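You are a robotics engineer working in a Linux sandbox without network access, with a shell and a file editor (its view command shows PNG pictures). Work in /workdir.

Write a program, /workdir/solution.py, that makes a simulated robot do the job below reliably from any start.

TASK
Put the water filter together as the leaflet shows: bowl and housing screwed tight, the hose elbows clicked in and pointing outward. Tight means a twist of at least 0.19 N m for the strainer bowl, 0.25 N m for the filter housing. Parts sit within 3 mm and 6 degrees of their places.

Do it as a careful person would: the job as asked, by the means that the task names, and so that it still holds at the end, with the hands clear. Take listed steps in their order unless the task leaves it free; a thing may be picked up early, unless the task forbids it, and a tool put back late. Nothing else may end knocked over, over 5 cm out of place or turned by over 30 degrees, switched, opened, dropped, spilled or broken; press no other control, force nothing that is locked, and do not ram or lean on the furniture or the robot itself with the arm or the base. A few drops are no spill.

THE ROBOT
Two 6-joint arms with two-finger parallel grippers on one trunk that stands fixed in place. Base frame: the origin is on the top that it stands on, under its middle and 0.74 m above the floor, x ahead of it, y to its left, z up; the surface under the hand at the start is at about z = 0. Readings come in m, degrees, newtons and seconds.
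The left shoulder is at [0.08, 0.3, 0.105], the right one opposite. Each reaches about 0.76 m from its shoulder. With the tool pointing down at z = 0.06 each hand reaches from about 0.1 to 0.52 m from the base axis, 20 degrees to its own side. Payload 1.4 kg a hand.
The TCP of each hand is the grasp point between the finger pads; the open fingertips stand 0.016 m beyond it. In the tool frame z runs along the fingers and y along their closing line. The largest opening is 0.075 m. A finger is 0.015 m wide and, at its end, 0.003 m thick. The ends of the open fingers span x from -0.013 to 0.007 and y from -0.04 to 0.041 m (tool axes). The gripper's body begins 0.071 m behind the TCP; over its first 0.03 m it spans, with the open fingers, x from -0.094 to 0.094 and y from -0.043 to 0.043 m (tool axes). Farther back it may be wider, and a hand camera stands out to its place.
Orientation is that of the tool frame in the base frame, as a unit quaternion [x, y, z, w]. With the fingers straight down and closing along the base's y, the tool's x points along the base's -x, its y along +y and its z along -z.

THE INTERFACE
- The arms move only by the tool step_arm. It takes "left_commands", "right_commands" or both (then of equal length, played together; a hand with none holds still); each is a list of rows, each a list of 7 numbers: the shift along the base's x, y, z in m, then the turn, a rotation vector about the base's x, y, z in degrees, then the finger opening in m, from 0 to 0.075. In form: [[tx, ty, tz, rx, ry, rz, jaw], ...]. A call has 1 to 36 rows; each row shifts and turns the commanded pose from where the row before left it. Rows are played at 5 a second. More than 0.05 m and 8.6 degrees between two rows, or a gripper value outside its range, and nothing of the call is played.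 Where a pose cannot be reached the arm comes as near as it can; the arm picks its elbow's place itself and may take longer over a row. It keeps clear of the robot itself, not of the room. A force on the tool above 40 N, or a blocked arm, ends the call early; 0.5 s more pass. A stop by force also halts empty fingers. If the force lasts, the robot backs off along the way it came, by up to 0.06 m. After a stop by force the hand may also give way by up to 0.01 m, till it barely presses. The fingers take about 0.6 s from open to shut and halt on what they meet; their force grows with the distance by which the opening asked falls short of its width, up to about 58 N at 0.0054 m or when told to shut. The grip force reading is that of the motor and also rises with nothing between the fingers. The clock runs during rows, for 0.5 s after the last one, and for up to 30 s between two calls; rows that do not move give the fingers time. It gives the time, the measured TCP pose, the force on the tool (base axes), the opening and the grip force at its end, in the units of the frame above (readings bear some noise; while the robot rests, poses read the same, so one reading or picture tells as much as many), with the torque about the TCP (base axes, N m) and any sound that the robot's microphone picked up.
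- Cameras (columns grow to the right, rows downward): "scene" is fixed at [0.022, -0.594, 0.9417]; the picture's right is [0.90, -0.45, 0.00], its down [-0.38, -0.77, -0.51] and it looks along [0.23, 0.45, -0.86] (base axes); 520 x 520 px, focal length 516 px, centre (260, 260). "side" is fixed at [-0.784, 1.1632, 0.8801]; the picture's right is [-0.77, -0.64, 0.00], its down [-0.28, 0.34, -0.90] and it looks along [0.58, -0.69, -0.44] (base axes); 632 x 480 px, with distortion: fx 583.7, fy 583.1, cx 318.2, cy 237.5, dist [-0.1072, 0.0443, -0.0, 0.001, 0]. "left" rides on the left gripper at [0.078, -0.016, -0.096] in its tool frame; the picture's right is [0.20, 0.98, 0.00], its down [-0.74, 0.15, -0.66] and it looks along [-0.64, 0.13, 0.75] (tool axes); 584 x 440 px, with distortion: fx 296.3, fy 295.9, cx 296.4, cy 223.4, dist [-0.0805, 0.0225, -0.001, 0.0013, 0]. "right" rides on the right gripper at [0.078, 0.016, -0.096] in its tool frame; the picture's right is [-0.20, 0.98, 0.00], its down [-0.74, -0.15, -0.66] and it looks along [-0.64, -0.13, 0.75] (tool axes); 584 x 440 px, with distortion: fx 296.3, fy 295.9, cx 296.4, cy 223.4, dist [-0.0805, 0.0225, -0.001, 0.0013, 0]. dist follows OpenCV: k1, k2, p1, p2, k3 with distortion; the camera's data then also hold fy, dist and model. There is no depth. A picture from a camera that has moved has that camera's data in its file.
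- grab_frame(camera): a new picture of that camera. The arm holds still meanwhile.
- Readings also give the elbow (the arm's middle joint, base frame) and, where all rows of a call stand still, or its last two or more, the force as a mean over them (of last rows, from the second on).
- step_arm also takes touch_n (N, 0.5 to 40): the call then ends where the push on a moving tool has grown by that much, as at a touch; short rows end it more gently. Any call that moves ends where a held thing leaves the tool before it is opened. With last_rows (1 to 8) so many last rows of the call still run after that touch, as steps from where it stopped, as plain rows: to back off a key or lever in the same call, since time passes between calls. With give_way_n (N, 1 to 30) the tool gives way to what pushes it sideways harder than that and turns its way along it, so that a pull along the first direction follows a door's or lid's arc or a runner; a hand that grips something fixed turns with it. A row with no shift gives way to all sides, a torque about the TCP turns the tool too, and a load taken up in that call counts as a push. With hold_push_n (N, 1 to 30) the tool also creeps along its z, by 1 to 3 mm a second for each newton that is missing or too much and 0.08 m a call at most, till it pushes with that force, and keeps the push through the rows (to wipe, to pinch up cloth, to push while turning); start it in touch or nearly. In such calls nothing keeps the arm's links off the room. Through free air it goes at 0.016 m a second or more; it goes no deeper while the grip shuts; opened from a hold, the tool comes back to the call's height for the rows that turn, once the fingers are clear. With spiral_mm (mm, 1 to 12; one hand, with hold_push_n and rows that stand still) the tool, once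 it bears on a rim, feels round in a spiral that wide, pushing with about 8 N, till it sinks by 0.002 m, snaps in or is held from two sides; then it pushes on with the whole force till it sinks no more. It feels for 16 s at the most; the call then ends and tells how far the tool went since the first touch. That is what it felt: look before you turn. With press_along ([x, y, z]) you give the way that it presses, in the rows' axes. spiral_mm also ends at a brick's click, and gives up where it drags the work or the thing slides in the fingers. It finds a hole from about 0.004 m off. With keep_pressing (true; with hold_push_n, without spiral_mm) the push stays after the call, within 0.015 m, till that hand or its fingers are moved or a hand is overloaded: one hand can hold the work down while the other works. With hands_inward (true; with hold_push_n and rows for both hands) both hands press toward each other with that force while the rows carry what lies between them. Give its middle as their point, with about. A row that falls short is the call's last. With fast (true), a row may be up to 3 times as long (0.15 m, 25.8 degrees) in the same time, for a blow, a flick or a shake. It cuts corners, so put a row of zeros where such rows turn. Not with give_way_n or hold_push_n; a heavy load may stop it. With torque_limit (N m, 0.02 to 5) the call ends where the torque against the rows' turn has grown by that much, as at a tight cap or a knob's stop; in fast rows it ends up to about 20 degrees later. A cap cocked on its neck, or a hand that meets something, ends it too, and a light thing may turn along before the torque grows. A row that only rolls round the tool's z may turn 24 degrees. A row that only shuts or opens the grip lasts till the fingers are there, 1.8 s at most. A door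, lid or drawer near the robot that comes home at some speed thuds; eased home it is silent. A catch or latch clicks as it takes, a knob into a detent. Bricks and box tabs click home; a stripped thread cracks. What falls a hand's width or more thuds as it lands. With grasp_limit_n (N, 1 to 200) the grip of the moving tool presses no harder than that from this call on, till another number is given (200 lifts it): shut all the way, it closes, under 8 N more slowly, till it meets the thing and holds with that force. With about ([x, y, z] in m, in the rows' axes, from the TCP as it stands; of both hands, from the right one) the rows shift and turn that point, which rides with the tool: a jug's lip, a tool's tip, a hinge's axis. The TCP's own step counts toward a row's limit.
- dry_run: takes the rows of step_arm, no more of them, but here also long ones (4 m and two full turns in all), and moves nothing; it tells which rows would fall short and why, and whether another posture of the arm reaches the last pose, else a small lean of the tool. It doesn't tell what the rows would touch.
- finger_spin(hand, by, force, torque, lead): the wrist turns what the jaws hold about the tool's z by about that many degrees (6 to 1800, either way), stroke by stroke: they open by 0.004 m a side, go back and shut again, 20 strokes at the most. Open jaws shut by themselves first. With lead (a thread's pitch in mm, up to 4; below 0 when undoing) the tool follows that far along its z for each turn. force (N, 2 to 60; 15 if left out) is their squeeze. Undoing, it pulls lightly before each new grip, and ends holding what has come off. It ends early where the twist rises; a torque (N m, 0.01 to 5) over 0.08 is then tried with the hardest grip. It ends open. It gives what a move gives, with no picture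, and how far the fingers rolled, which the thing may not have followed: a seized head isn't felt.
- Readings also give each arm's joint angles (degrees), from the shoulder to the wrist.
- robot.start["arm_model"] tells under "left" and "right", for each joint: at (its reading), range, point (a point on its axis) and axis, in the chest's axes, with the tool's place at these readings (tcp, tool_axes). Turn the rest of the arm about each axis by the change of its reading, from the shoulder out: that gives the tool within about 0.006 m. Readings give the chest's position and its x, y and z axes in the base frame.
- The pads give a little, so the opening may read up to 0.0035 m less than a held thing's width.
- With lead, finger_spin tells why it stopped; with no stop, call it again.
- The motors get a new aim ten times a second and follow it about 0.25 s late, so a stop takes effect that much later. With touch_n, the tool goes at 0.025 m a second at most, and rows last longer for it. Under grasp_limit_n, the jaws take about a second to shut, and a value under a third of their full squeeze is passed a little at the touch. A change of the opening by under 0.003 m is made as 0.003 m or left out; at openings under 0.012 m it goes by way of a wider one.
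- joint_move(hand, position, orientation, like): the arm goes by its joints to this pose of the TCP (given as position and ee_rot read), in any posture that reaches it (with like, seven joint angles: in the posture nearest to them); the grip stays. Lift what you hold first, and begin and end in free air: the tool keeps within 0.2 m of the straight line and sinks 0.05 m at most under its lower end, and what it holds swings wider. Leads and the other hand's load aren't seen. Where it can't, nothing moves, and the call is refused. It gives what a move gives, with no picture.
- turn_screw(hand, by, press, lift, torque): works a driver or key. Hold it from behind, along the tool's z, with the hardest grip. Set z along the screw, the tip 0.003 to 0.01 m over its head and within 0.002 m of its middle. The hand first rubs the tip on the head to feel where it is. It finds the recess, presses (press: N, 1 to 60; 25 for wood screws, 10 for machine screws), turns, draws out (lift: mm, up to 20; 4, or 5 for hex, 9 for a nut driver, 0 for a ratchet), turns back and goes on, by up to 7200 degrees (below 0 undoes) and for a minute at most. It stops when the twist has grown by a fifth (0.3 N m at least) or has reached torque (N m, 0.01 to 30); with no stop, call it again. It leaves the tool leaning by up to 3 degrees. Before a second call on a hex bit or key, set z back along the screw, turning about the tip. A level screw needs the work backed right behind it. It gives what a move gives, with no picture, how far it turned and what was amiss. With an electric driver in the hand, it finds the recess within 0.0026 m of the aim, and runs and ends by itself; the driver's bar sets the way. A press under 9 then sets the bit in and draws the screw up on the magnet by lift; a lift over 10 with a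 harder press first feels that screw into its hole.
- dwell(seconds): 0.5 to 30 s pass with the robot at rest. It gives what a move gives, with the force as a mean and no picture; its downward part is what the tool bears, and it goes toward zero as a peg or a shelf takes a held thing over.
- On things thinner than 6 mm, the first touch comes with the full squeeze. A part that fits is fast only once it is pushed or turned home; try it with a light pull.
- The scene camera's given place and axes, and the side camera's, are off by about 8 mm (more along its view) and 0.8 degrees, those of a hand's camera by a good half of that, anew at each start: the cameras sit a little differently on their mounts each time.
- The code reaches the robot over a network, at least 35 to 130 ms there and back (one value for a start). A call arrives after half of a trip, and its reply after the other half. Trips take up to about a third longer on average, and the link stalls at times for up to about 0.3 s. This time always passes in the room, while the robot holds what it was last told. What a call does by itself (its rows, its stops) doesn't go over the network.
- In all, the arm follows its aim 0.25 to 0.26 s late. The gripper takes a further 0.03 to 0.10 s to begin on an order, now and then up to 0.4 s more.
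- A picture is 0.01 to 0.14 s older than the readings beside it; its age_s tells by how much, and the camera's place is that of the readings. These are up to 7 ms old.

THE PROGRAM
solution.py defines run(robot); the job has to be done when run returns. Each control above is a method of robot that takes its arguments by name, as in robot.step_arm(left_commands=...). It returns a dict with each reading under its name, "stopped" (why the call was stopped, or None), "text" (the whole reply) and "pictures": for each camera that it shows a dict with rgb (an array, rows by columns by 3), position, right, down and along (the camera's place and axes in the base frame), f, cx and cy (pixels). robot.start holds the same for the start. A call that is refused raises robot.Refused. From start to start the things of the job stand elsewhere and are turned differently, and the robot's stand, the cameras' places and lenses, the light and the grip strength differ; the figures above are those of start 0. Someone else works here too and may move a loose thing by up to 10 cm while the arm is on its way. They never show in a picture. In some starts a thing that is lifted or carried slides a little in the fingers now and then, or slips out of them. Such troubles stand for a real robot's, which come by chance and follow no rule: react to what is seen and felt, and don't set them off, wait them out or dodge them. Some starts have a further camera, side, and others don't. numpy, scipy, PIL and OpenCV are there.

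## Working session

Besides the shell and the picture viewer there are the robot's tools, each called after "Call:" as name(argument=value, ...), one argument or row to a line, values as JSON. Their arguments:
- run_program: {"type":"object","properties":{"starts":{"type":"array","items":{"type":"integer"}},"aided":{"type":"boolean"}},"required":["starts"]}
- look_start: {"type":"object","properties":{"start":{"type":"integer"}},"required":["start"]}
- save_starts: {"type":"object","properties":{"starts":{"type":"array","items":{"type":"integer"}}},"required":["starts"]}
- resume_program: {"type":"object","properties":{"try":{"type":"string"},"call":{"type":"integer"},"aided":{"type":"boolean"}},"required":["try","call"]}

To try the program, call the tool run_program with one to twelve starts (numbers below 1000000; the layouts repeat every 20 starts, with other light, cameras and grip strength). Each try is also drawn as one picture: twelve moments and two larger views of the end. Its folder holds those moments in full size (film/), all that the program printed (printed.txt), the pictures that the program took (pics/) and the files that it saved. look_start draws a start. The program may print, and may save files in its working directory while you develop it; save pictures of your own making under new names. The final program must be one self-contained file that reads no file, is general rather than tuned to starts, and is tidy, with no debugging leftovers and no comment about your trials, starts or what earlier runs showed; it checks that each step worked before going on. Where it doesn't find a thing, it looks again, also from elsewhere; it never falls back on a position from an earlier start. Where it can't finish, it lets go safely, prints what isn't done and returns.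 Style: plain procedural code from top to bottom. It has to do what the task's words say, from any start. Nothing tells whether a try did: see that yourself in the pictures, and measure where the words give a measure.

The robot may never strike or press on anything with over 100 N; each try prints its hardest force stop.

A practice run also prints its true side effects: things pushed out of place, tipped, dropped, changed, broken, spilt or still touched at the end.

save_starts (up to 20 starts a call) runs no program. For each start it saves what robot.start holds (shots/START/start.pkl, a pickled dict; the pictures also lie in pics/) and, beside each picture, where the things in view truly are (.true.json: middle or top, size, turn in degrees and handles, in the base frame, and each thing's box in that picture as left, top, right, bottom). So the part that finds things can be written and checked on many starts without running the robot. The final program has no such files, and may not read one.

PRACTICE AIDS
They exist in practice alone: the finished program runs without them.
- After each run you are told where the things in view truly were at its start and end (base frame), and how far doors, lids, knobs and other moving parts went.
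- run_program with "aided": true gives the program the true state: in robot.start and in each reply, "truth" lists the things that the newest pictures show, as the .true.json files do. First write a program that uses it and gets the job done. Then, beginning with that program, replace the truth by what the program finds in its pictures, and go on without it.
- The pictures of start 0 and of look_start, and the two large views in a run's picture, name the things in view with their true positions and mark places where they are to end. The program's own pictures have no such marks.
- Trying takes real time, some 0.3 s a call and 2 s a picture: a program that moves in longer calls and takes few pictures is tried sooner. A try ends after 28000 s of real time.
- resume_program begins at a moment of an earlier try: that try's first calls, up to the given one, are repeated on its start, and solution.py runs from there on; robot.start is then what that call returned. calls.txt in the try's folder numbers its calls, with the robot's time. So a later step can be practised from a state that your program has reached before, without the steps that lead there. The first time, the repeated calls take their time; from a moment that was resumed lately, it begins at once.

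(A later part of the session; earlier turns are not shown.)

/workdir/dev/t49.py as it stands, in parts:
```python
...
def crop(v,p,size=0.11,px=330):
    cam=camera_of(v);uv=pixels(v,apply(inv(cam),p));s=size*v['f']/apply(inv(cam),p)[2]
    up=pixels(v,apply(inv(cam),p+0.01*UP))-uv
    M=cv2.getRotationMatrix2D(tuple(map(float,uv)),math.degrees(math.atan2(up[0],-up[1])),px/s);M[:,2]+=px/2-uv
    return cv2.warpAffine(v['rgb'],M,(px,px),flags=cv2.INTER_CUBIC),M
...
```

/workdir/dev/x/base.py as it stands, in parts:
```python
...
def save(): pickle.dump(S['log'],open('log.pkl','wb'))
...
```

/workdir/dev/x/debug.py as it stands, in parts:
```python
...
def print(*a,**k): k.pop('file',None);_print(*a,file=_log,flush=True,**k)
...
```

Call:
run_program(
  starts=[600,601,602,603,604,605,606,607,608,609,610,611],
  aided=false,
)

```text
start 600: the program ran to its end; ended at 2089 s after 815 calls; force stops 0; side effects: none; picture: runs/069_start600/film.png
truly, at the start (base frame, m): gauze strainer middle [0.287, 0.211, 0.02], turned -105.0 degrees; seal ring middle [0.271, -0.29, 0.02], turned 65.0 degrees; filter cartridge middle [0.287, -0.459, 0.04], turned 159.0 degrees; strainer bowl middle [0.162, 0.207, 0.024], turned 65.0 degrees; filter housing middle [0.502, -0.279, 0.029], turned -43.0 degrees; hose elbow middle [0.26, 0.431, 0.008], turned 85.0 degrees; hose elbow middle [0.219, 0.08, 0.014], turned 53.0 degrees; elbow block middle [0.375, 0.29, 0.013], turned -90.0 degrees; seal rest middle [0.271, -0.29, 0.009], turned -115.0 degrees; filter leaflet middle [0.591, 0.039, 0.133], turned -82.0 degrees
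truly, at the end (base frame, m): gauze strainer middle [0.3, 0.048, 0.074], turned -134.0 degrees; seal ring middle [0.3, -0.045, 0.044], turned 19.0 degrees; filter cartridge middle [0.301, -0.045, 0.098], turned -123.0 degrees; strainer bowl middle [0.3, 0.048, 0.071], turned 137.0 degrees; filter housing middle [0.3, -0.045, 0.095], turned -175.0 degrees; hose elbow middle [0.3, 0.138, 0.047], turned -90.0 degrees; hose elbow middle [0.3, -0.138, 0.047], turned -90.0 degrees; seal rest middle [0.271, -0.29, 0.009], turned -115.0 degrees; elbow block middle [0.375, 0.29, 0.013], turned -90.0 degrees
The filter is put together.

start 601: the program ran to its end; ended at 1983 s after 807 calls; force stops 0; side effects: none; picture: runs/069_start601/film.png
truly, at the start (base frame, m): gauze strainer middle [0.453, 0.143, 0.02], turned -48.0 degrees; seal ring middle [0.232, -0.177, 0.02], turned 81.0 degrees; filter cartridge middle [0.44, 0.035, 0.04], turned 135.0 degrees; strainer bowl middle [0.332, 0.453, 0.024], turned -121.0 degrees; filter housing middle [0.439, -0.262, 0.029], turned -119.0 degrees; hose elbow middle [0.232, 0.034, 0.008], turned 174.0 degrees; hose elbow middle [0.261, 0.267, 0.008], turned 7.0 degrees; elbow block middle [0.425, 0.29, 0.013], turned -90.0 degrees; seal rest middle [0.232, -0.177, 0.009], turned -99.0 degrees; filter leaflet middle [0.662, 0.006, 0.133], turned -94.0 degrees
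truly, at the end (base frame, m): gauze strainer middle [0.35, 0.048, 0.074], turned -68.0 degrees; seal ring middle [0.351, -0.045, 0.044], turned 22.0 degrees; filter cartridge middle [0.35, -0.044, 0.098], turned 140.0 degrees; strainer bowl middle [0.35, 0.048, 0.071], turned -151.0 degrees; filter housing middle [0.35, -0.045, 0.095], turned 161.0 degrees; hose elbow middle [0.35, 0.138, 0.047], turned -89.0 degrees; hose elbow middle [0.35, -0.138, 0.047], turned -90.0 degrees; seal rest middle [0.232, -0.177, 0.009], turned -99.0 degrees; elbow block middle [0.425, 0.29, 0.013], turned -90.0 degrees
The filter is put together.

start 602: the program ran to its end; ended at 2271 s after 817 calls; force stops 0; side effects: none; picture: runs/069_start602/film.png
truly, at the start (base frame, m): gauze strainer middle [0.252, 0.112, 0.02], turned 139.0 degrees; seal ring middle [0.37, -0.483, 0.02], turned 67.0 degrees; filter cartridge middle [0.099, -0.475, 0.04], turned -65.0 degrees; strainer bowl middle [0.258, -0.024, 0.024], turned -175.0 degrees; filter housing middle [0.244, -0.363, 0.029], turned 64.0 degrees; hose elbow middle [0.289, 0.18, 0.008], turned -31.0 degrees; hose elbow middle [0.345, -0.021, 0.013], turned 173.0 degrees; seal rest middle [0.37, -0.483, 0.009], turned -113.0 degrees; elbow block middle [0.425, 0.09, 0.013], turned -90.0 degrees; filter leaflet middle [0.64, -0.145, 0.133], turned -79.0 degrees
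truly, at the end (base frame, m): gauze strainer middle [0.35, -0.152, 0.074], turned 108.0 degrees; seal ring middle [0.35, -0.245, 0.044], turned 113.0 degrees; filter cartridge middle [0.35, -0.245, 0.098], turned 62.0 degrees; strainer bowl middle [0.35, -0.152, 0.071], turned 127.0 degrees; filter housing middle [0.35, -0.245, 0.095], turned -128.0 degrees; hose elbow middle [0.35, -0.062, 0.047], turned -90.0 degrees; hose elbow middle [0.35, -0.338, 0.047], turned -90.0 degrees; seal rest middle [0.37, -0.483, 0.009], turned -113.0 degrees; elbow block middle [0.425, 0.09, 0.013], turned -90.0 degrees
The filter is put together.

start 603: the program ran to its end; ended at 2414 s after 983 calls; force stops 0; side effects: none; picture: runs/069_start603/film.png
truly, at the start (base frame, m): gauze strainer middle [0.463, 0.234, 0.02], turned -60.0 degrees; seal ring middle [0.373, -0.103, 0.02], turned 96.0 degrees; filter cartridge middle [0.224, 0.185, 0.04], turned 17.0 degrees; strainer bowl middle [0.246, 0.448, 0.024], turned 141.0 degrees; filter housing middle [0.491, -0.201, 0.029], turned 3.0 degrees; hose elbow middle [0.464, 0.355, 0.008], turned 112.0 degrees; hose elbow middle [0.15, 0.452, 0.008], turned -165.0 degrees; elbow block middle [0.425, 0.49, 0.013], turned -90.0 degrees; seal rest middle [0.373, -0.103, 0.009], turned -84.0 degrees; filter leaflet middle [0.653, 0.294, 0.133], turned -86.0 degrees
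truly, at the end (base frame, m): gauze strainer middle [0.35, 0.247, 0.074], turned -37.0 degrees; seal ring middle [0.349, 0.155, 0.044], turned 127.0 degrees; filter cartridge middle [0.35, 0.155, 0.098], turned 16.0 degrees; strainer bowl middle [0.35, 0.248, 0.071], turned -89.0 degrees; filter housing middle [0.35, 0.155, 0.095], turned -118.0 degrees; hose elbow middle [0.35, 0.338, 0.047], turned -91.0 degrees; hose elbow middle [0.351, 0.062, 0.047], turned -87.0 degrees; elbow block middle [0.425, 0.49, 0.013], turned -90.0 degrees; seal rest middle [0.377, -0.104, 0.009], turned -83.0 degrees
The filter is put together.

start 604: the program ran to its end; ended at 2344 s after 919 calls; force stops 0; side effects: none; picture: runs/069_start604/film.png
truly, at the start (base frame, m): gauze strainer middle [0.509, 0.27, 0.02], turned 45.0 degrees; seal ring middle [0.167, -0.253, 0.02], turned 75.0 degrees; filter cartridge middle [0.169, -0.136, 0.04], turned -54.0 degrees; strainer bowl middle [0.198, 0.335, 0.024], turned -7.0 degrees; filter housing middle [0.442, -0.176, 0.029], turned -16.0 degrees; hose elbow middle [0.427, -0.036, 0.008], turned 111.0 degrees; hose elbow middle [0.155, 0.181, 0.008], turned 152.0 degrees; elbow block middle [0.375, 0.24, 0.013], turned -90.0 degrees; filter leaflet middle [0.619, -0.156, 0.133], turned -88.0 degrees; seal rest middle [0.167, -0.253, 0.009], turned -105.0 degrees
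truly, at the end (base frame, m): gauze strainer middle [0.3, -0.002, 0.074], turned -9.0 degrees; seal ring middle [0.3, -0.095, 0.044], turned -132.0 degrees; filter cartridge middle [0.301, -0.095, 0.098], turned -72.0 degrees; strainer bowl middle [0.3, -0.002, 0.071], turned 137.0 degrees; filter housing middle [0.3, -0.095, 0.095], turned -154.0 degrees; hose elbow middle [0.3, 0.088, 0.047], turned -91.0 degrees; hose elbow middle [0.3, -0.188, 0.047], turned -90.0 degrees; seal rest middle [0.167, -0.253, 0.009], turned -105.0 degrees; elbow block middle [0.375, 0.24, 0.013], turned -90.0 degrees
The filter is put together.

start 605: the program ran to its end; ended at 1932 s after 818 calls; force stops 0; side effects: none; picture: runs/069_start605/film.png
truly, at the start (base frame, m): gauze strainer middle [0.229, 0.186, 0.02], turned -102.0 degrees; seal ring middle [0.304, -0.326, 0.02], turned 114.0 degrees; filter cartridge middle [0.471, -0.364, 0.04], turned -89.0 degrees; strainer bowl middle [0.294, 0.171, 0.024], turned -90.0 degrees; filter housing middle [0.191, -0.456, 0.029], turned 116.0 degrees; hose elbow middle [0.154, 0.265, 0.008], turned -85.0 degrees; hose elbow middle [0.283, 0.354, 0.008], turned -101.0 degrees; elbow block middle [0.375, 0.24, 0.013], turned -90.0 degrees; seal rest middle [0.304, -0.326, 0.009], turned -66.0 degrees; filter leaflet middle [0.535, -0.066, 0.133], turned -95.0 degrees
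truly, at the end (base frame, m): gauze strainer middle [0.3, -0.002, 0.074], turned -121.0 degrees; seal ring middle [0.301, -0.095, 0.044], turned -143.0 degrees; filter cartridge middle [0.3, -0.095, 0.098], turned -34.0 degrees; strainer bowl middle [0.3, -0.002, 0.071], turned 150.0 degrees; filter housing middle [0.3, -0.095, 0.095], turned 137.0 degrees; hose elbow middle [0.3, 0.088, 0.047], turned -90.0 degrees; hose elbow middle [0.3, -0.188, 0.047], turned -90.0 degrees; seal rest middle [0.304, -0.326, 0.009], turned -66.0 degrees; elbow block middle [0.375, 0.24, 0.013], turned -90.0 degrees
The filter is put together.

start 606: the program ran to its end; ended at 2003 s after 809 calls; force stops 0; side effects: none; picture: runs/069_start606/film.png
truly, at the start (base frame, m): gauze strainer middle [0.364, 0.333, 0.02], turned -1.0 degrees; seal ring middle [0.261, -0.311, 0.02], turned 127.0 degrees; filter cartridge middle [0.145, -0.226, 0.04], turned -65.0 degrees; strainer bowl middle [0.171, 0.324, 0.024], turned 1.0 degrees; filter housing middle [0.49, -0.316, 0.029], turned -69.0 degrees; hose elbow middle [0.475, 0.136, 0.008], turned -16.0 degrees; hose elbow middle [0.323, 0.209, 0.008], turned 38.0 degrees; elbow block middle [0.425, 0.29, 0.013], turned -90.0 degrees; seal rest middle [0.261, -0.311, 0.009], turned -53.0 degrees; filter leaflet middle [0.651, 0.055, 0.133], turned -88.0 degrees
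truly, at the end (base frame, m): gauze strainer middle [0.35, 0.048, 0.074], turned -43.0 degrees; seal ring middle [0.35, -0.045, 0.044], turned -110.0 degrees; filter cartridge middle [0.35, -0.045, 0.098], turned 96.0 degrees; strainer bowl middle [0.35, 0.048, 0.071], turned 162.0 degrees; filter housing middle [0.35, -0.045, 0.095], turned -151.0 degrees; hose elbow middle [0.35, 0.138, 0.047], turned -90.0 degrees; hose elbow middle [0.35, -0.138, 0.047], turned -90.0 degrees; seal rest middle [0.261, -0.311, 0.009], turned -53.0 degrees; elbow block middle [0.425, 0.29, 0.013], turned -90.0 degrees
The filter is put together.

start 607: the program ran to its end; ended at 1947 s after 760 calls; force stops 0; side effects: none; picture: runs/069_start607/film.png
truly, at the start (base frame, m): gauze strainer middle [0.439, -0.096, 0.02], turned 34.0 degrees; seal ring middle [0.164, -0.298, 0.02], turned 77.0 degrees; filter cartridge middle [0.131, -0.165, 0.04], turned -65.0 degrees; strainer bowl middle [0.156, -0.087, 0.024], turned 106.0 degrees; filter housing middle [0.424, -0.25, 0.029], turned 127.0 degrees; hose elbow middle [0.448, 0.104, 0.008], turned 86.0 degrees; hose elbow middle [0.286, 0.262, 0.008], turned -88.0 degrees; elbow block middle [0.375, 0.24, 0.013], turned -90.0 degrees; seal rest middle [0.164, -0.298, 0.009], turned -103.0 degrees; filter leaflet middle [0.615, -0.043, 0.133], turned -88.0 degrees
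truly, at the end (base frame, m): gauze strainer middle [0.3, -0.003, 0.074], turned 53.0 degrees; seal ring middle [0.3, -0.095, 0.044], turned -131.0 degrees; filter cartridge middle [0.301, -0.095, 0.098], turned -46.0 degrees; strainer bowl middle [0.3, -0.002, 0.071], turned 59.0 degrees; filter housing middle [0.3, -0.095, 0.095], turned -163.0 degrees; hose elbow middle [0.3, 0.088, 0.047], turned -89.0 degrees; hose elbow middle [0.3, -0.188, 0.047], turned -90.0 degrees; seal rest middle [0.164, -0.298, 0.009], turned -104.0 degrees; elbow block middle [0.375, 0.24, 0.013], turned -90.0 degrees
The filter is put together.

start 608: the program ran to its end; ended at 1928 s after 762 calls; force stops 0; side effects: none; picture: runs/069_start608/film.png
truly, at the start (base frame, m): gauze strainer middle [0.46, -0.017, 0.02], turned -41.0 degrees; seal ring middle [0.247, -0.222, 0.02], turned 104.0 degrees; filter cartridge middle [0.482, -0.091, 0.04], turned 165.0 degrees; strainer bowl middle [0.379, 0.461, 0.024], turned 56.0 degrees; filter housing middle [0.451, -0.28, 0.029], turned 105.0 degrees; hose elbow middle [0.266, 0.175, 0.013], turned 131.0 degrees; hose elbow middle [0.26, 0.373, 0.031], turned 24.0 degrees; elbow block middle [0.297, 0.325, 0.013], turned -76.0 degrees; seal rest middle [0.247, -0.222, 0.009], turned -76.0 degrees; filter leaflet middle [0.639, -0.009, 0.133], turned -91.0 degrees
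truly, at the end (base frame, m): gauze strainer middle [0.35, 0.098, 0.074], turned -34.0 degrees; seal ring middle [0.35, 0.005, 0.044], turned 146.0 degrees; filter cartridge middle [0.349, 0.005, 0.098], turned -176.0 degrees; strainer bowl middle [0.35, 0.098, 0.071], turned -174.0 degrees; filter housing middle [0.35, 0.005, 0.095], turned -138.0 degrees; hose elbow middle [0.35, 0.188, 0.047], turned -90.0 degrees; hose elbow middle [0.35, -0.088, 0.047], turned -90.0 degrees; elbow block middle [0.297, 0.325, 0.013], turned -76.0 degrees; seal rest middle [0.247, -0.222, 0.009], turned -76.0 degrees
The filter is put together.

start 609: the program ran to its end; ended at 2048 s after 801 calls; force stops 0; side effects: none; picture: runs/069_start609/film.png
truly, at the start (base frame, m): gauze strainer middle [0.414, 0.059, 0.02], turned -94.0 degrees; seal ring middle [0.153, -0.196, 0.02], turned 79.0 degrees; filter cartridge middle [0.383, -0.095, 0.04], turned 33.0 degrees; strainer bowl middle [0.433, 0.183, 0.024], turned 41.0 degrees; filter housing middle [0.378, -0.229, 0.029], turned 121.0 degrees; hose elbow middle [0.151, 0.139, 0.008], turned 86.0 degrees; hose elbow middle [0.429, 0.285, 0.008], turned 118.0 degrees; elbow block middle [0.375, 0.34, 0.013], turned -90.0 degrees; filter leaflet middle [0.613, 0.104, 0.133], turned -86.0 degrees; seal rest middle [0.153, -0.196, 0.009], turned -101.0 degrees
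truly, at the end (base frame, m): gauze strainer middle [0.3, 0.097, 0.074], turned -100.0 degrees; seal ring middle [0.3, 0.005, 0.044], turned -120.0 degrees; filter cartridge middle [0.3, 0.005, 0.098], turned 50.0 degrees; strainer bowl middle [0.3, 0.098, 0.071], turned -142.0 degrees; filter housing middle [0.3, 0.005, 0.095], turned -126.0 degrees; hose elbow middle [0.3, 0.188, 0.047], turned -90.0 degrees; hose elbow middle [0.3, -0.088, 0.047], turned -90.0 degrees; elbow block middle [0.375, 0.34, 0.013], turned -90.0 degrees; seal rest middle [0.153, -0.195, 0.009], turned -101.0 degrees
The filter is put together.

start 610: the program ran to its end; ended at 2071 s after 782 calls; force stops 0; side effects: none; picture: runs/069_start610/film.png
truly, at the start (base frame, m): gauze strainer middle [0.501, 0.365, 0.02], turned -176.0 degrees; seal ring middle [0.268, -0.236, 0.02], turned 95.0 degrees; filter cartridge middle [0.21, -0.106, 0.04], turned -75.0 degrees; strainer bowl middle [0.146, 0.146, 0.024], turned 158.0 degrees; filter housing middle [0.412, -0.172, 0.029], turned 135.0 degrees; hose elbow middle [0.303, 0.312, 0.008], turned -66.0 degrees; hose elbow middle [0.465, 0.136, 0.008], turned 105.0 degrees; elbow block middle [0.375, 0.29, 0.013], turned -90.0 degrees; seal rest middle [0.268, -0.236, 0.009], turned -85.0 degrees; filter leaflet middle [0.623, 0.012, 0.133], turned -91.0 degrees
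truly, at the end (base frame, m): gauze strainer middle [0.301, 0.048, 0.074], turned 128.0 degrees; seal ring middle [0.301, -0.045, 0.044], turned -141.0 degrees; filter cartridge middle [0.299, -0.045, 0.098], turned -84.0 degrees; strainer bowl middle [0.3, 0.048, 0.071], turned -6.0 degrees; filter housing middle [0.3, -0.045, 0.095], turned -151.0 degrees; hose elbow middle [0.3, 0.138, 0.047], turned -89.0 degrees; hose elbow middle [0.3, -0.138, 0.047], turned -90.0 degrees; seal rest middle [0.268, -0.236, 0.009], turned -85.0 degrees; elbow block middle [0.375, 0.29, 0.013], turned -90.0 degrees
The filter is put together.

start 611: the program ran to its end; ended at 1934 s after 774 calls; force stops 0; side effects: none; picture: runs/069_start611/film.png
truly, at the start (base frame, m): gauze strainer middle [0.443, -0.128, 0.02], turned -165.0 degrees; seal ring middle [0.318, -0.346, 0.02], turned 109.0 degrees; filter cartridge middle [0.453, -0.53, 0.04], turned 110.0 degrees; strainer bowl middle [0.143, -0.073, 0.024], turned 121.0 degrees; filter housing middle [0.427, -0.319, 0.029], turned -115.0 degrees; hose elbow middle [0.164, 0.122, 0.008], turned -97.0 degrees; hose elbow middle [0.449, 0.027, 0.008], turned -105.0 degrees; elbow block middle [0.375, 0.19, 0.013], turned -90.0 degrees; seal rest middle [0.318, -0.346, 0.009], turned -71.0 degrees; filter leaflet middle [0.618, -0.201, 0.133], turned -89.0 degrees
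truly, at the end (base frame, m): gauze strainer middle [0.3, -0.052, 0.074], turned 151.0 degrees; seal ring middle [0.3, -0.145, 0.044], turned 124.0 degrees; filter cartridge middle [0.3, -0.145, 0.098], turned 173.0 degrees; strainer bowl middle [0.3, -0.052, 0.071], turned 43.0 degrees; filter housing middle [0.3, -0.145, 0.095], turned -146.0 degrees; hose elbow middle [0.3, 0.038, 0.047], turned -90.0 degrees; hose elbow middle [0.3, -0.238, 0.047], turned -90.0 degrees; seal rest middle [0.318, -0.346, 0.009], turned -71.0 degrees; elbow block middle [0.375, 0.19, 0.013], turned -90.0 degrees; filter leaflet middle [0.618, -0.201, 0.133], turned -89.0 degrees
The filter is put together.
```

```bash
cd /workdir; ls runs/069_start600 runs/069_start600/film; python3 -c "
from PIL import Image
print(Image.open('runs/069_start600/film.png').size)"
```

```text
runs/069_start600:
calls.txt
film
film.png
pics
printed.txt
solution.py

runs/069_start600/film:
00_0s.png
01_51s.png
02_127s.png
03_183s.png
04_333s.png
05_471s.png
06_733s.png
07_1012s.png
08_1248s.png
09_1465s.png
10_1817s.png
11_2089s.png
(1280, 1000)
```

View /workdir/runs/069_start603/film.png

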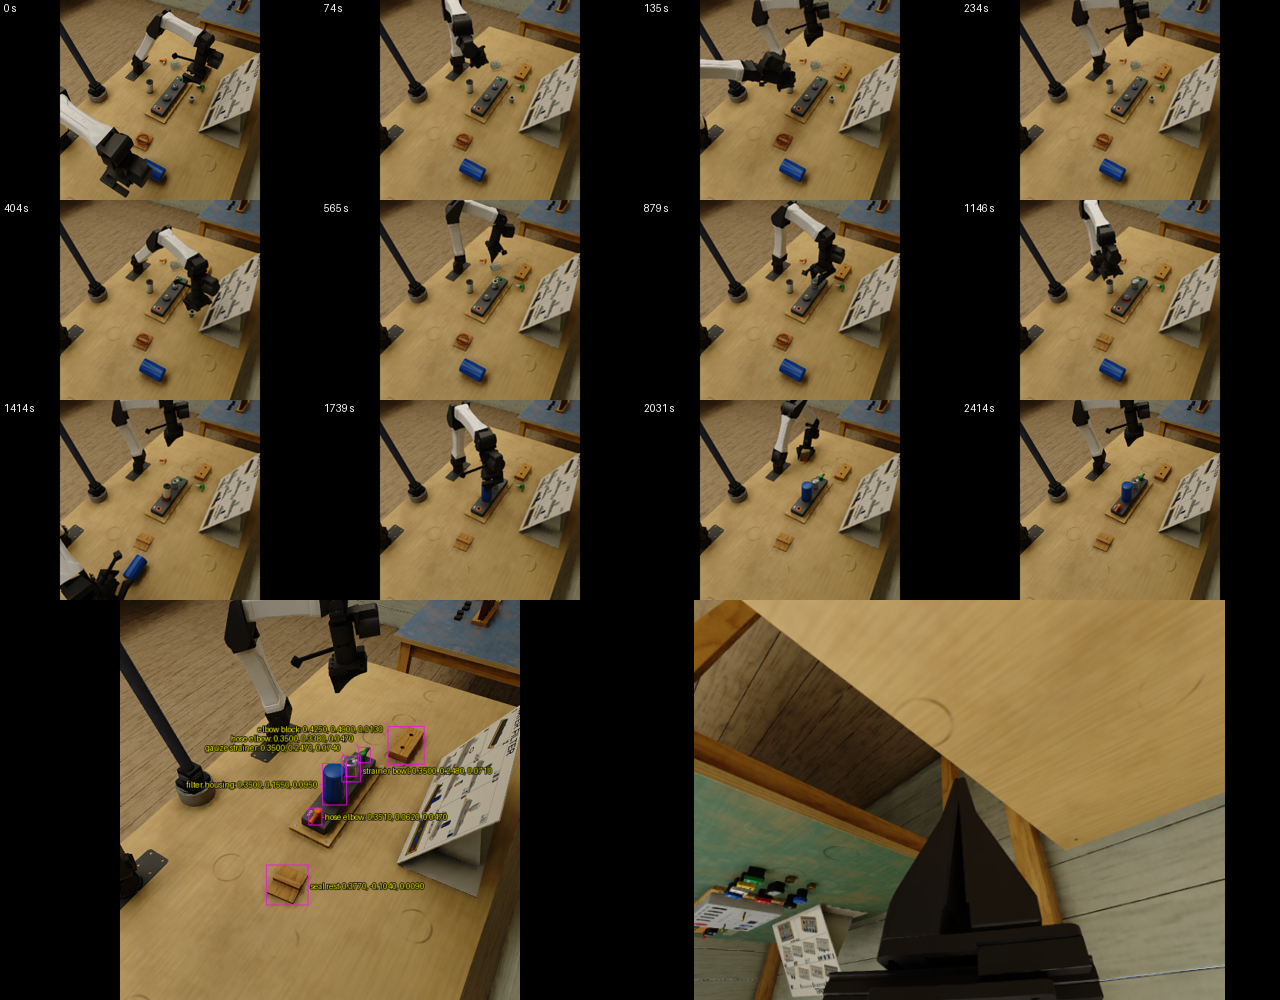

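```bash
cd /workdir; cat > dev/ends.py <<'EOF'
import sys, glob, numpy as np, cv2
from PIL import Image, ImageDraw
runs = sorted(glob.glob('/workdir/runs/%s_start*' % sys.argv[1]))
tiles = []
for r in runs:
    f = sorted(glob.glob(r + '/film/*.png'))[-1]
    im = np.array(Image.open(f).convert('RGB'))
    a = im.astype(int)
    blue = ((a[..., 2] > a[..., 0] * 2.2 + 10) & (a[..., 2] > a[..., 1] * 1.3)).astype(np.uint8)
    blue[:90] = 0
    n, lab, st, cen = cv2.connectedComponentsWithStats(blue)
    k = 1 + np.argmax(st[1:, 4])
    cx, cy = cen[k]
    t = Image.fromarray(im).crop((int(cx - 75), int(cy - 70), int(cx + 75), int(cy + 80))).resize((375, 375), Image.LANCZOS)
    ImageDraw.Draw(t).text((4, 4), r.split('start')[-1], fill=(255, 255, 255))
    tiles.append(t)
cols = 4
W = Image.new('RGB', (375 * cols, 375 * ((len(tiles) + cols - 1) // cols)))
for i, t in enumerate(tiles):
    W.paste(t, (375 * (i % cols), 375 * (i // cols)))
W.save('/tmp/ends.png')
print('saved', W.size)
EOF
python3 dev/ends.py 069
```

```text
saved (1500, 1125)
```

```bash
cd /workdir; sed -n 1,420p solution.py
```

```text
import math
from itertools import product

import cv2
import numpy as np
from scipy.sparse.csgraph import dijkstra
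from scipy.spatial.transform import Rotation

MM = 0.001
DEG = math.pi / 180
X, Y, Z = range(3)
UP = np.array([0.0, 0.0, 1.0])

job = {}      # the robot, the pictures of the head, what is done
arms = {}     # for each hand: readings, aim, calibration, load
things = {}   # the last known pose of each thing on the bench


# ---------------------------------------------------------------- geometry

def turned(axis, a):
    """The pose, or array of poses, turned by a about one of the axes."""
    T = np.zeros(np.shape(a) + (4, 4))
    u, v = (axis + 1) % 3, (axis + 2) % 3
    T[..., u, u] = T[..., v, v] = np.cos(a)
    T[..., v, u], T[..., u, v] = np.sin(a), -np.sin(a)
    T[..., axis, axis] = T[..., 3, 3] = 1
    return T


def rotm(v):
    return cv2.Rodrigues(np.array(v, float))[0]


def rotvec(R):
    v = 0.5 * np.array([R[2, 1] - R[1, 2], R[0, 2] - R[2, 0], R[1, 0] - R[0, 1]])
    s, c = math.sqrt(v @ v), 0.5 * (R[0, 0] + R[1, 1] + R[2, 2] - 1)
    if c < -0.99:
        return Rotation.from_matrix(R).as_rotvec()
    return v * (math.atan2(s, c) / s) if s > 1e-12 else v


def frame(R=None, p=(0, 0, 0)):
    """The pose, or array of poses, with this rotation and place."""
    R = np.eye(3) if R is None else R
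    T = np.zeros(np.broadcast_shapes(R.shape[:-2], np.shape(p)[:-1]) + (4, 4))
    T[..., :3, :3], T[..., :3, 3], T[..., 3, 3] = R, p, 1
    return T


def shift(x=0.0, y=0.0, z=0.0):
    return frame(None, (x, y, z))


def inv(T):
    return np.linalg.inv(T)


def apply(T, points):
    if T.ndim > 2:
        return np.asarray(points) @ T[..., :3, :3].swapaxes(-1, -2) + T[..., None, :3, 3]
    return np.asarray(points) @ T[:3, :3].T + T[:3, 3]


def small(x):
    """The pose of a shift x[:3] and a rotation vector x[3:]."""
    return frame(rotm(x[3:6]), x[:3])


def difference(A, B):
    """Shift and rotation vector from pose A to pose B, in A's axes."""
    D = inv(A) @ B
    return np.r_[D[:3, 3], rotvec(D[:3, :3])]


def norm(v):
    return np.linalg.norm(v, axis=-1)


def unit(v):
    v = np.asarray(v, float)
    return v / np.maximum(norm(v), 1e-12)[..., None]


def angle(u, v):
    return math.acos(np.clip(unit(u) @ unit(v), -1, 1))


def axes(z, x):
    """The rotation with this z axis whose x axis is nearest to x."""
    z = unit(z)
    y = unit(np.cross(z, x) + 1e-7 * np.cross(z, [0.8, 0.48, 0.36]))
    return np.stack(np.broadcast_arrays(np.cross(y, z), y, z), -1)


def between(A, B, k):
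    """The pose a fraction k of the straight way from A to B."""
    turn = rotm(k * rotvec(B[:3, :3] @ A[:3, :3].T))
    return frame(turn @ A[:3, :3], A[:3, 3] + k * (B[:3, 3] - A[:3, 3]))


# ---------------------------------------------------------------- solids
# A solid is (is it round?, pose, half sizes): a box, or a cylinder along its z.

def tube(radius, low, high, x=0.0, y=0.0):
    return True, shift(x, y, (low + high) / 2), np.array([radius, radius, (high - low) / 2])


def rod(start, end, radius):
    start, end = np.array(start, float), np.array(end, float)
    return True, frame(axes(end - start, UP), (start + end) / 2), np.array([radius, radius, norm(end - start) / 2])


def box(low, high):
    low, high = np.array(low, float), np.array(high, float)
    return False, frame(None, (low + high) / 2), (high - low) / 2


def placed(T, solids):
    return [(is_round, T @ pose, half) for is_round, pose, half in solids]


def hidden(points, eye, solids, pad=0.0):
    """Which points lie behind or in one of the solids, seen from the eye (or eyes)."""
    result = np.zeros(np.broadcast_shapes(np.shape(points), np.shape(eye))[:-1], bool)
    for is_round, pose, half in solids:
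        back, half = inv(pose), half + pad
        p = apply(back, points)
        d = apply(back, eye) - p + 1e-12
        a, b = (-half - p) / d, (half - p) / d
        enter, leave = np.minimum(a, b), np.maximum(a, b)
        if is_round:
            A, B = (d[..., :2] ** 2).sum(-1), (p[..., :2] * d[..., :2]).sum(-1)
            root = np.sqrt(np.maximum(B * B - A * ((p[..., :2] ** 2).sum(-1) - half[0] ** 2), 0))
            enter[..., 0], leave[..., 0] = (-B - root) / A, (-B + root) / A
        result |= np.maximum(enter.max(-1), 0) < np.minimum(leave.min(-1), 1)
    return result


def outside(points, is_round, half):
    """How far points, given in a solid's axes, are outside of it."""
    d = abs(points) - half
    d[..., 0] = np.where(is_round, np.hypot(points[..., 0], points[..., 1]) - half[..., 0], d[..., 0])
    d[..., 1] = np.where(is_round, -1, d[..., 1])
    return norm(np.maximum(d, 0)) + np.minimum(d.max(-1), 0)


def skin(solids, spacing):
    """Points all over the solids' surfaces."""
    points = []
    for is_round, pose, half in solids:
        counts = np.ceil(2 * half / spacing).astype(int) + 1 + 2 * is_round * np.array([1, 1, 0])
        grid = np.stack(np.meshgrid(*(np.linspace(-1, 1, n) for n in counts)), -1).reshape(-1, 3)
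        grid = grid[abs(grid).max(1) > 0.999]
        if is_round:
            grid[:, :2] = unit(grid[:, :2]) * abs(grid[:, :2]).max(1)[:, None]
        points.append(apply(pose, grid * half))
    return np.vstack(points)


def nearness(poses, points, solids, cap=0.04):
    """For each pose of a cloud of points, its distance from the solids, up to cap."""
    is_round, backs, halves = (np.array(x) for x in zip(*[(r, inv(pose), half) for r, pose, half in solids]))
    middle = (points.max(0) + points.min(0)) / 2
    centres = np.einsum("sij,nj->nsi", backs[:, :3], poses @ np.r_[middle, 1])
    near = np.argwhere(outside(centres, is_round, halves) - norm(points - middle).max() < cap)
    result = np.full(len(poses), cap)
    for k in range(0, len(near), 2000):
        n, s = near[k:k + 2000].T
        T = (backs[s] @ poses[n]).astype(np.float32)
        local = points.astype(np.float32) @ T[:, :3, :3].transpose(0, 2, 1) + T[:, None, :3, 3]
        np.minimum.at(result, n, outside(local, is_round[s, None], halves[s, None].astype(np.float32)).min(1))
    return result


# ---------------------------------------------------------------- the arms
# Joints: base yaw, shoulder, elbow, wrist pitch, wrist yaw, roll; all zero
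# with the upper arm upright and the tool pointing down.

SIDE = {"left": 1, "right": -1}
OTHER = {"left": "right", "right": "left"}
LOW = np.radians([-140, -85, -66, -178, -75, -118])
HIGH = np.radians([140, 115, 85, -2, 75, 118])
JOINT_AXIS = (Z, Y, Y, Y, X, Z)
LINK = np.array([[0, 0, 0], [0.02, 0, 0.105], [0, 0, 0.264], [0.245, 0, 0.06], [0, 0, -0.074], [0, 0, 0]])
FLANGE = frame(np.diag([-1.0, 1, -1]), (-0.044, 0, -0.1663))
OPEN = 0.075

# What the readings don't tell: the base's pose, the joints' zero, their sag
# under weight, their play, and the camera's place on the hand.
BASE, ZERO, SAG, PLAY, MOUNT = (slice(k, k + 6) for k in range(0, 30, 6))
ERROR_USUAL = np.r_[0, 0, -2 * MM, np.radians([0, -0.7, 0, 0, 0.4, 0, 0, 0, 0]),
                    np.radians([0, 0.03, 0.04, 0.28, 0.7, 0, -0.11, 0, 0, 0, -0.01, -0.03]), np.zeros(6)]
ERROR_SPREAD = np.r_[[2.5 * MM] * 3, np.radians([0.4, 0.6, 0.5, 1, 1, 1, 2.2, 2.5, 3]),
                     np.radians([1e-3, 0.03, 0.06, 0.2, 0.4, 1e-3, 0.04, 0.02, 0.02, 0.02, 0.04, 0.04]),
                     [4.5 * MM] * 3, [0.45 * DEG] * 3]


def base_of(hand):
    return shift(0.06, 0.3 * SIDE[hand], 0)


def links(base, q):
    """The frames of the six joints and the tool, for any array of joint angles."""
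    q = np.asarray(q, float)
    T, frames = base, []
    for j, axis in enumerate(JOINT_AXIS):
        step = turned(axis, q[..., j])
        step[..., :3, 3] = LINK[j]
        T = T @ step
        frames.append(T)
    return frames + [T @ FLANGE]


def solve_joints(base, tool):
    """Joint angles for any array of tool poses; NaN where out of reach."""
    T = inv(base) @ tool @ inv(FLANGE)
    x, y, z = T[..., 0, 3], T[..., 1, 3], T[..., 2, 3]
    yaw = np.arctan2(y, x)
    c, s = np.cos(yaw)[..., None], np.sin(yaw)[..., None]
    out, across = c * T[..., 0, :3] + s * T[..., 1, :3], c * T[..., 1, :3] - s * T[..., 0, :3]
    pitch = np.arctan2(out[..., 2], T[..., 2, 2])
    u = np.hypot(x, y) - LINK[1, 0] - LINK[4, 2] * np.sin(pitch)
    v = z - LINK[1, 2] - LINK[4, 2] * np.cos(pitch)
    upper, fore = LINK[2, 2], norm(LINK[3])
    cosine = (u * u + v * v - upper ** 2 - fore ** 2) / (2 * upper * fore)
    bend = np.arccos(np.where(abs(cosine) < 1, cosine, np.nan))
    shoulder = np.arctan2(u, v) - np.arctan2(fore * np.sin(bend), upper + fore * cosine)
    elbow = bend - math.atan2(LINK[3, 0], LINK[3, 2])
    return np.stack([yaw, shoulder, elbow, pitch - shoulder - elbow, -np.arcsin(np.clip(across[..., 2], -1, 1)),
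                     np.arctan2(across[..., 0], across[..., 1])], -1)


def joint_margin(q):
    """How far the nearest joint is from its end; negative beyond it or out of reach."""
    return np.nan_to_num(np.minimum(q - LOW, HIGH - q), nan=-1.0).min(-1)


def weight_torques(q):
    """Roughly what the arm's own weight asks of each joint, in N m."""
    upper, fore, pitch = q[..., 1], q[..., 1] + q[..., 2], q[..., 1] + q[..., 2] + q[..., 3]
    wrist = -np.sin(pitch) * (1.1 + 0.62 * np.cos(q[..., 4]))
    elbow = wrist + 5.3 * np.cos(fore) + 1.5 * np.sin(fore)
    none = np.zeros_like(pitch)
    return np.stack([none, elbow + 8.4 * np.sin(upper) - 6, elbow - 6, wrist,
                     -0.62 * np.cos(pitch) * np.sin(q[..., 4]), none], -1)


def true_links(hand, q, drift, error):
    """The true frames of an arm whose motors read q and last moved the way of drift."""
    return links(base_of(hand) @ small(error[BASE]),
                 q + error[ZERO] + error[SAG] * weight_torques(q) + error[PLAY] * drift)


def joints_for(hand, tool, drift=0.0):
    """The motor readings at which the tool truly has this pose."""
    error = arms[hand]["error"]
    q = solve_joints(base_of(hand) @ small(error[BASE]), tool) - error[ZERO]
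    return q - error[SAG] * weight_torques(q) - error[PLAY] * drift


def tool_at(hand, q):
    return true_links(hand, q, 0.0, arms[hand]["error"])[-1]


def tool_now(hand):
    arm = arms[hand]
    return true_links(hand, arm["q"], arm["drift"], arm["error"])[-1]


def load_now(hand):
    return tool_now(hand) @ arms[hand]["in hand"]


def mount_of(hand):
    return arms[hand]["mount"] @ small(arms[hand]["error"][MOUNT])


# ---------------------------------------------------------------- pictures and edges
# An outline is an array with a row for each point on a thing's visible edges:
# place, direction of the edge, outward direction, and the mix of log colours
# that is greater inside than outside.

GREEN, RED, BLUE = (-1, 1, 0), (1, -1, 0), (-0.7, -0.3, 1)
WHITE, GREY, WOODY = (0, 0, 1), (-1, 0, 1), (1, 0, -1)
LIGHT, DARK = (0.33, 0.33, 0.33), (-0.33, -0.33, -0.33)
LENS_LIMIT = 2.2


def pixels(view, points):
    """Where points, given in the camera's axes, fall in the picture."""
    k1, k2, p1, p2 = view["dist"][:4]
    z = np.maximum(points[..., 2], 1e-3)
    x, y = points[..., 0] / z, points[..., 1] / z
    r2 = np.minimum(x * x + y * y, LENS_LIMIT)
    k = 1 + k1 * r2 + k2 * r2 * r2
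    return np.stack([view["f"] * (x * k + 2 * p1 * x * y + p2 * (r2 + 2 * x * x)) + view["cx"],
                     view["fy"] * (y * k + p1 * (r2 + 2 * y * y) + 2 * p2 * x * y) + view["cy"]], -1)


def rays(view, uv):
    """Directions, in the camera's axes, in which these pixels look."""
    K = np.array([[view["f"], 0, view["cx"]], [0, view["fy"], view["cy"]], [0, 0, 1]])
    flat = cv2.undistortPoints(np.array(uv, float).reshape(-1, 1, 2), K, view["dist"])[:, 0]
    return unit(np.c_[flat, np.ones(len(flat))])


def on_level(view, uv, height):
    """Where these pixels meet the level of that height."""
    camera = camera_of(view)
    way = rays(view, uv) @ camera[:3, :3].T
    return camera[:3, 3] + way * ((height - camera[2, 3]) / np.minimum(way[:, 2], -0.02))[:, None]


def camera_of(view, error=None):
    hand = view["hand"]
    error = arms[hand]["error"] if error is None else error
    return true_links(hand, view["q"], view["drift"], error)[-1] @ arms[hand]["mount"] @ small(error[MOUNT])


def lookup(image, uv, beyond):
    """The image's values at these pixels."""
    u, v = np.clip(np.rint(np.moveaxis(uv, -1, 0)), -1, 1e4).astype(int)
    height, width = image.shape[:2]
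    inside = (u >= 0) & (u < width) & (v >= 0) & (v < height)
    values = image[np.clip(v, 0, height - 1), np.clip(u, 0, width - 1)]
    values[~inside] = beyond
    return values


def reduced(view, factor):
    """The view with a smaller picture."""
    rgb = cv2.resize(view["rgb"], None, fx=factor, fy=factor, interpolation=cv2.INTER_AREA)
    mask = cv2.resize(view["mask"].astype(np.uint8), rgb.shape[1::-1], interpolation=cv2.INTER_NEAREST) > 0
    return dict(view, rgb=rgb, mask=mask, f=view["f"] * factor, fy=view["fy"] * factor,
                cx=(view["cx"] + 0.5) * factor - 0.5, cy=(view["cy"] + 0.5) * factor - 0.5)


def colours(view):
    """Log brightness, and log redness and blueness against the bench's wood."""
    if "colours" not in view:
        logs = np.log(cv2.GaussianBlur(view["rgb"].astype(np.float32), (0, 0), 0.9) + 8)
        maps = np.dstack([logs[..., 1], logs[..., 0] - logs[..., 1], logs[..., 2] - logs[..., 1]])
        sample = maps[::6, ::6][~view["mask"][::6, ::6]]
        woody = (sample[:, 1] > 0) & (sample[:, 1] < 0.5) & (sample[:, 2] < -0.25) & (sample[:, 2] > -1)
        if woody.sum() > 150:
            arms[view["hand"]]["wood"] = np.median(sample[woody], 0)
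        view["colours"] = maps - arms[view["hand"]].get("wood", np.array([4.9, 0.22, -0.52], np.float32))
    return np.moveaxis(view["colours"], -1, 0)


def blobs(mask, least):
    """The connected patches of a mask, as arrays of pixels, largest first."""
    count, labels, stats, _ = cv2.connectedComponentsWithStats(mask.astype(np.uint8))
    found = []
    for k in sorted(range(1, count), key=lambda k: -stats[k, 4]):
        x, y, w, h, area = stats[k]
        if area >= least:
            found.append(np.argwhere(labels[y:y + h, x:x + w] == k)[:, ::-1] + [x, y])
    return found


def edge_rows(places, along, outward, tone):
    rows = np.empty((len(places), 12))
    rows[:, 0:3], rows[:, 3:6], rows[:, 6:9], rows[:, 9:12] = places, along, outward, tone
    return rows


def circle(x, y, z, radius, tone, count=32):
    a = np.arange(count) * 2 * math.pi / count
    out = np.c_[np.cos(a), np.sin(a), np.zeros(count)]
    return edge_rows(out * radius + [x, y, z], np.cross(UP, out), out, tone)


def segment(start, end, outward, tone, count):
    start, end = np.array(start, float), np.array(end, float)
    return edge_rows(start + (end - start) * ((np.arange(count) + 0.5) / count)[:, None], unit(end - start), outward, tone)


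def facing(rows, eye):
    """Above zero where an edge's outward direction is toward the eye."""
    return (unit(eye - rows[:, :3]) * rows[:, 6:9]).sum(1)


def flanks(x, y, low, high, radius, tone, eye, count=8):
    """The two lines that bound an upright cylinder."""
    away = math.hypot(eye[0] - x, eye[1] - y)
    if away < 1.5 * radius or away < 0.15 * abs(eye[2] - high):
        return np.zeros((0, 12))
    lines = []
    for side in (-1, 1):
        a = math.atan2(eye[1] - y, eye[0] - x) + side * math.acos(radius / away)
        out = np.array([math.cos(a), math.sin(a), 0])
        lines.append(segment(out * radius + [x, y, low], out * radius + [x, y, high], out, tone, count))
    return np.vstack(lines)


def lathe(profile, tone, eye, spacing=0.003):
    """The silhouette of a convex round thing. profile lists radius and height from its
    bottom to its top; an end is left out where the radius is given as negative."""
    profile = np.array(profile, float)
    radii, heights = abs(profile[:, 0]), profile[:, 1]
    faces = np.vstack([[0, -1], unit(np.c_[np.diff(heights), -np.diff(radii)]), [0, 1]])
    rows = []
    for k, (radius, z) in enumerate(zip(radii, heights)):
        if profile[k, 0] > 0:
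            ring = circle(0, 0, z, radius, tone, int(np.clip(2 * math.pi * radius / spacing, 20, 56)))
            sight = eye - ring[:, :3]
            below, above = (ring[:, 6:9] * out + UP * up for out, up in faces[k:k + 2])
            ring[:, 6:9] = unit(below + above)
            rows.append(ring[(sight * below).sum(1) * (sight * above).sum(1) < 0])
        if k and z - heights[k - 1] > 0.006:
            rows.append(flanks(0, 0, heights[k - 1], z, (radius + radii[k - 1]) / 2, tone, eye,
                               int(np.clip((z - heights[k - 1]) / spacing, 5, 20))))
    return np.vstack(rows)


def box_outline(solid, tone, eye, spacing):
    """The silhouette of a box."""
    _, pose, half = solid
```

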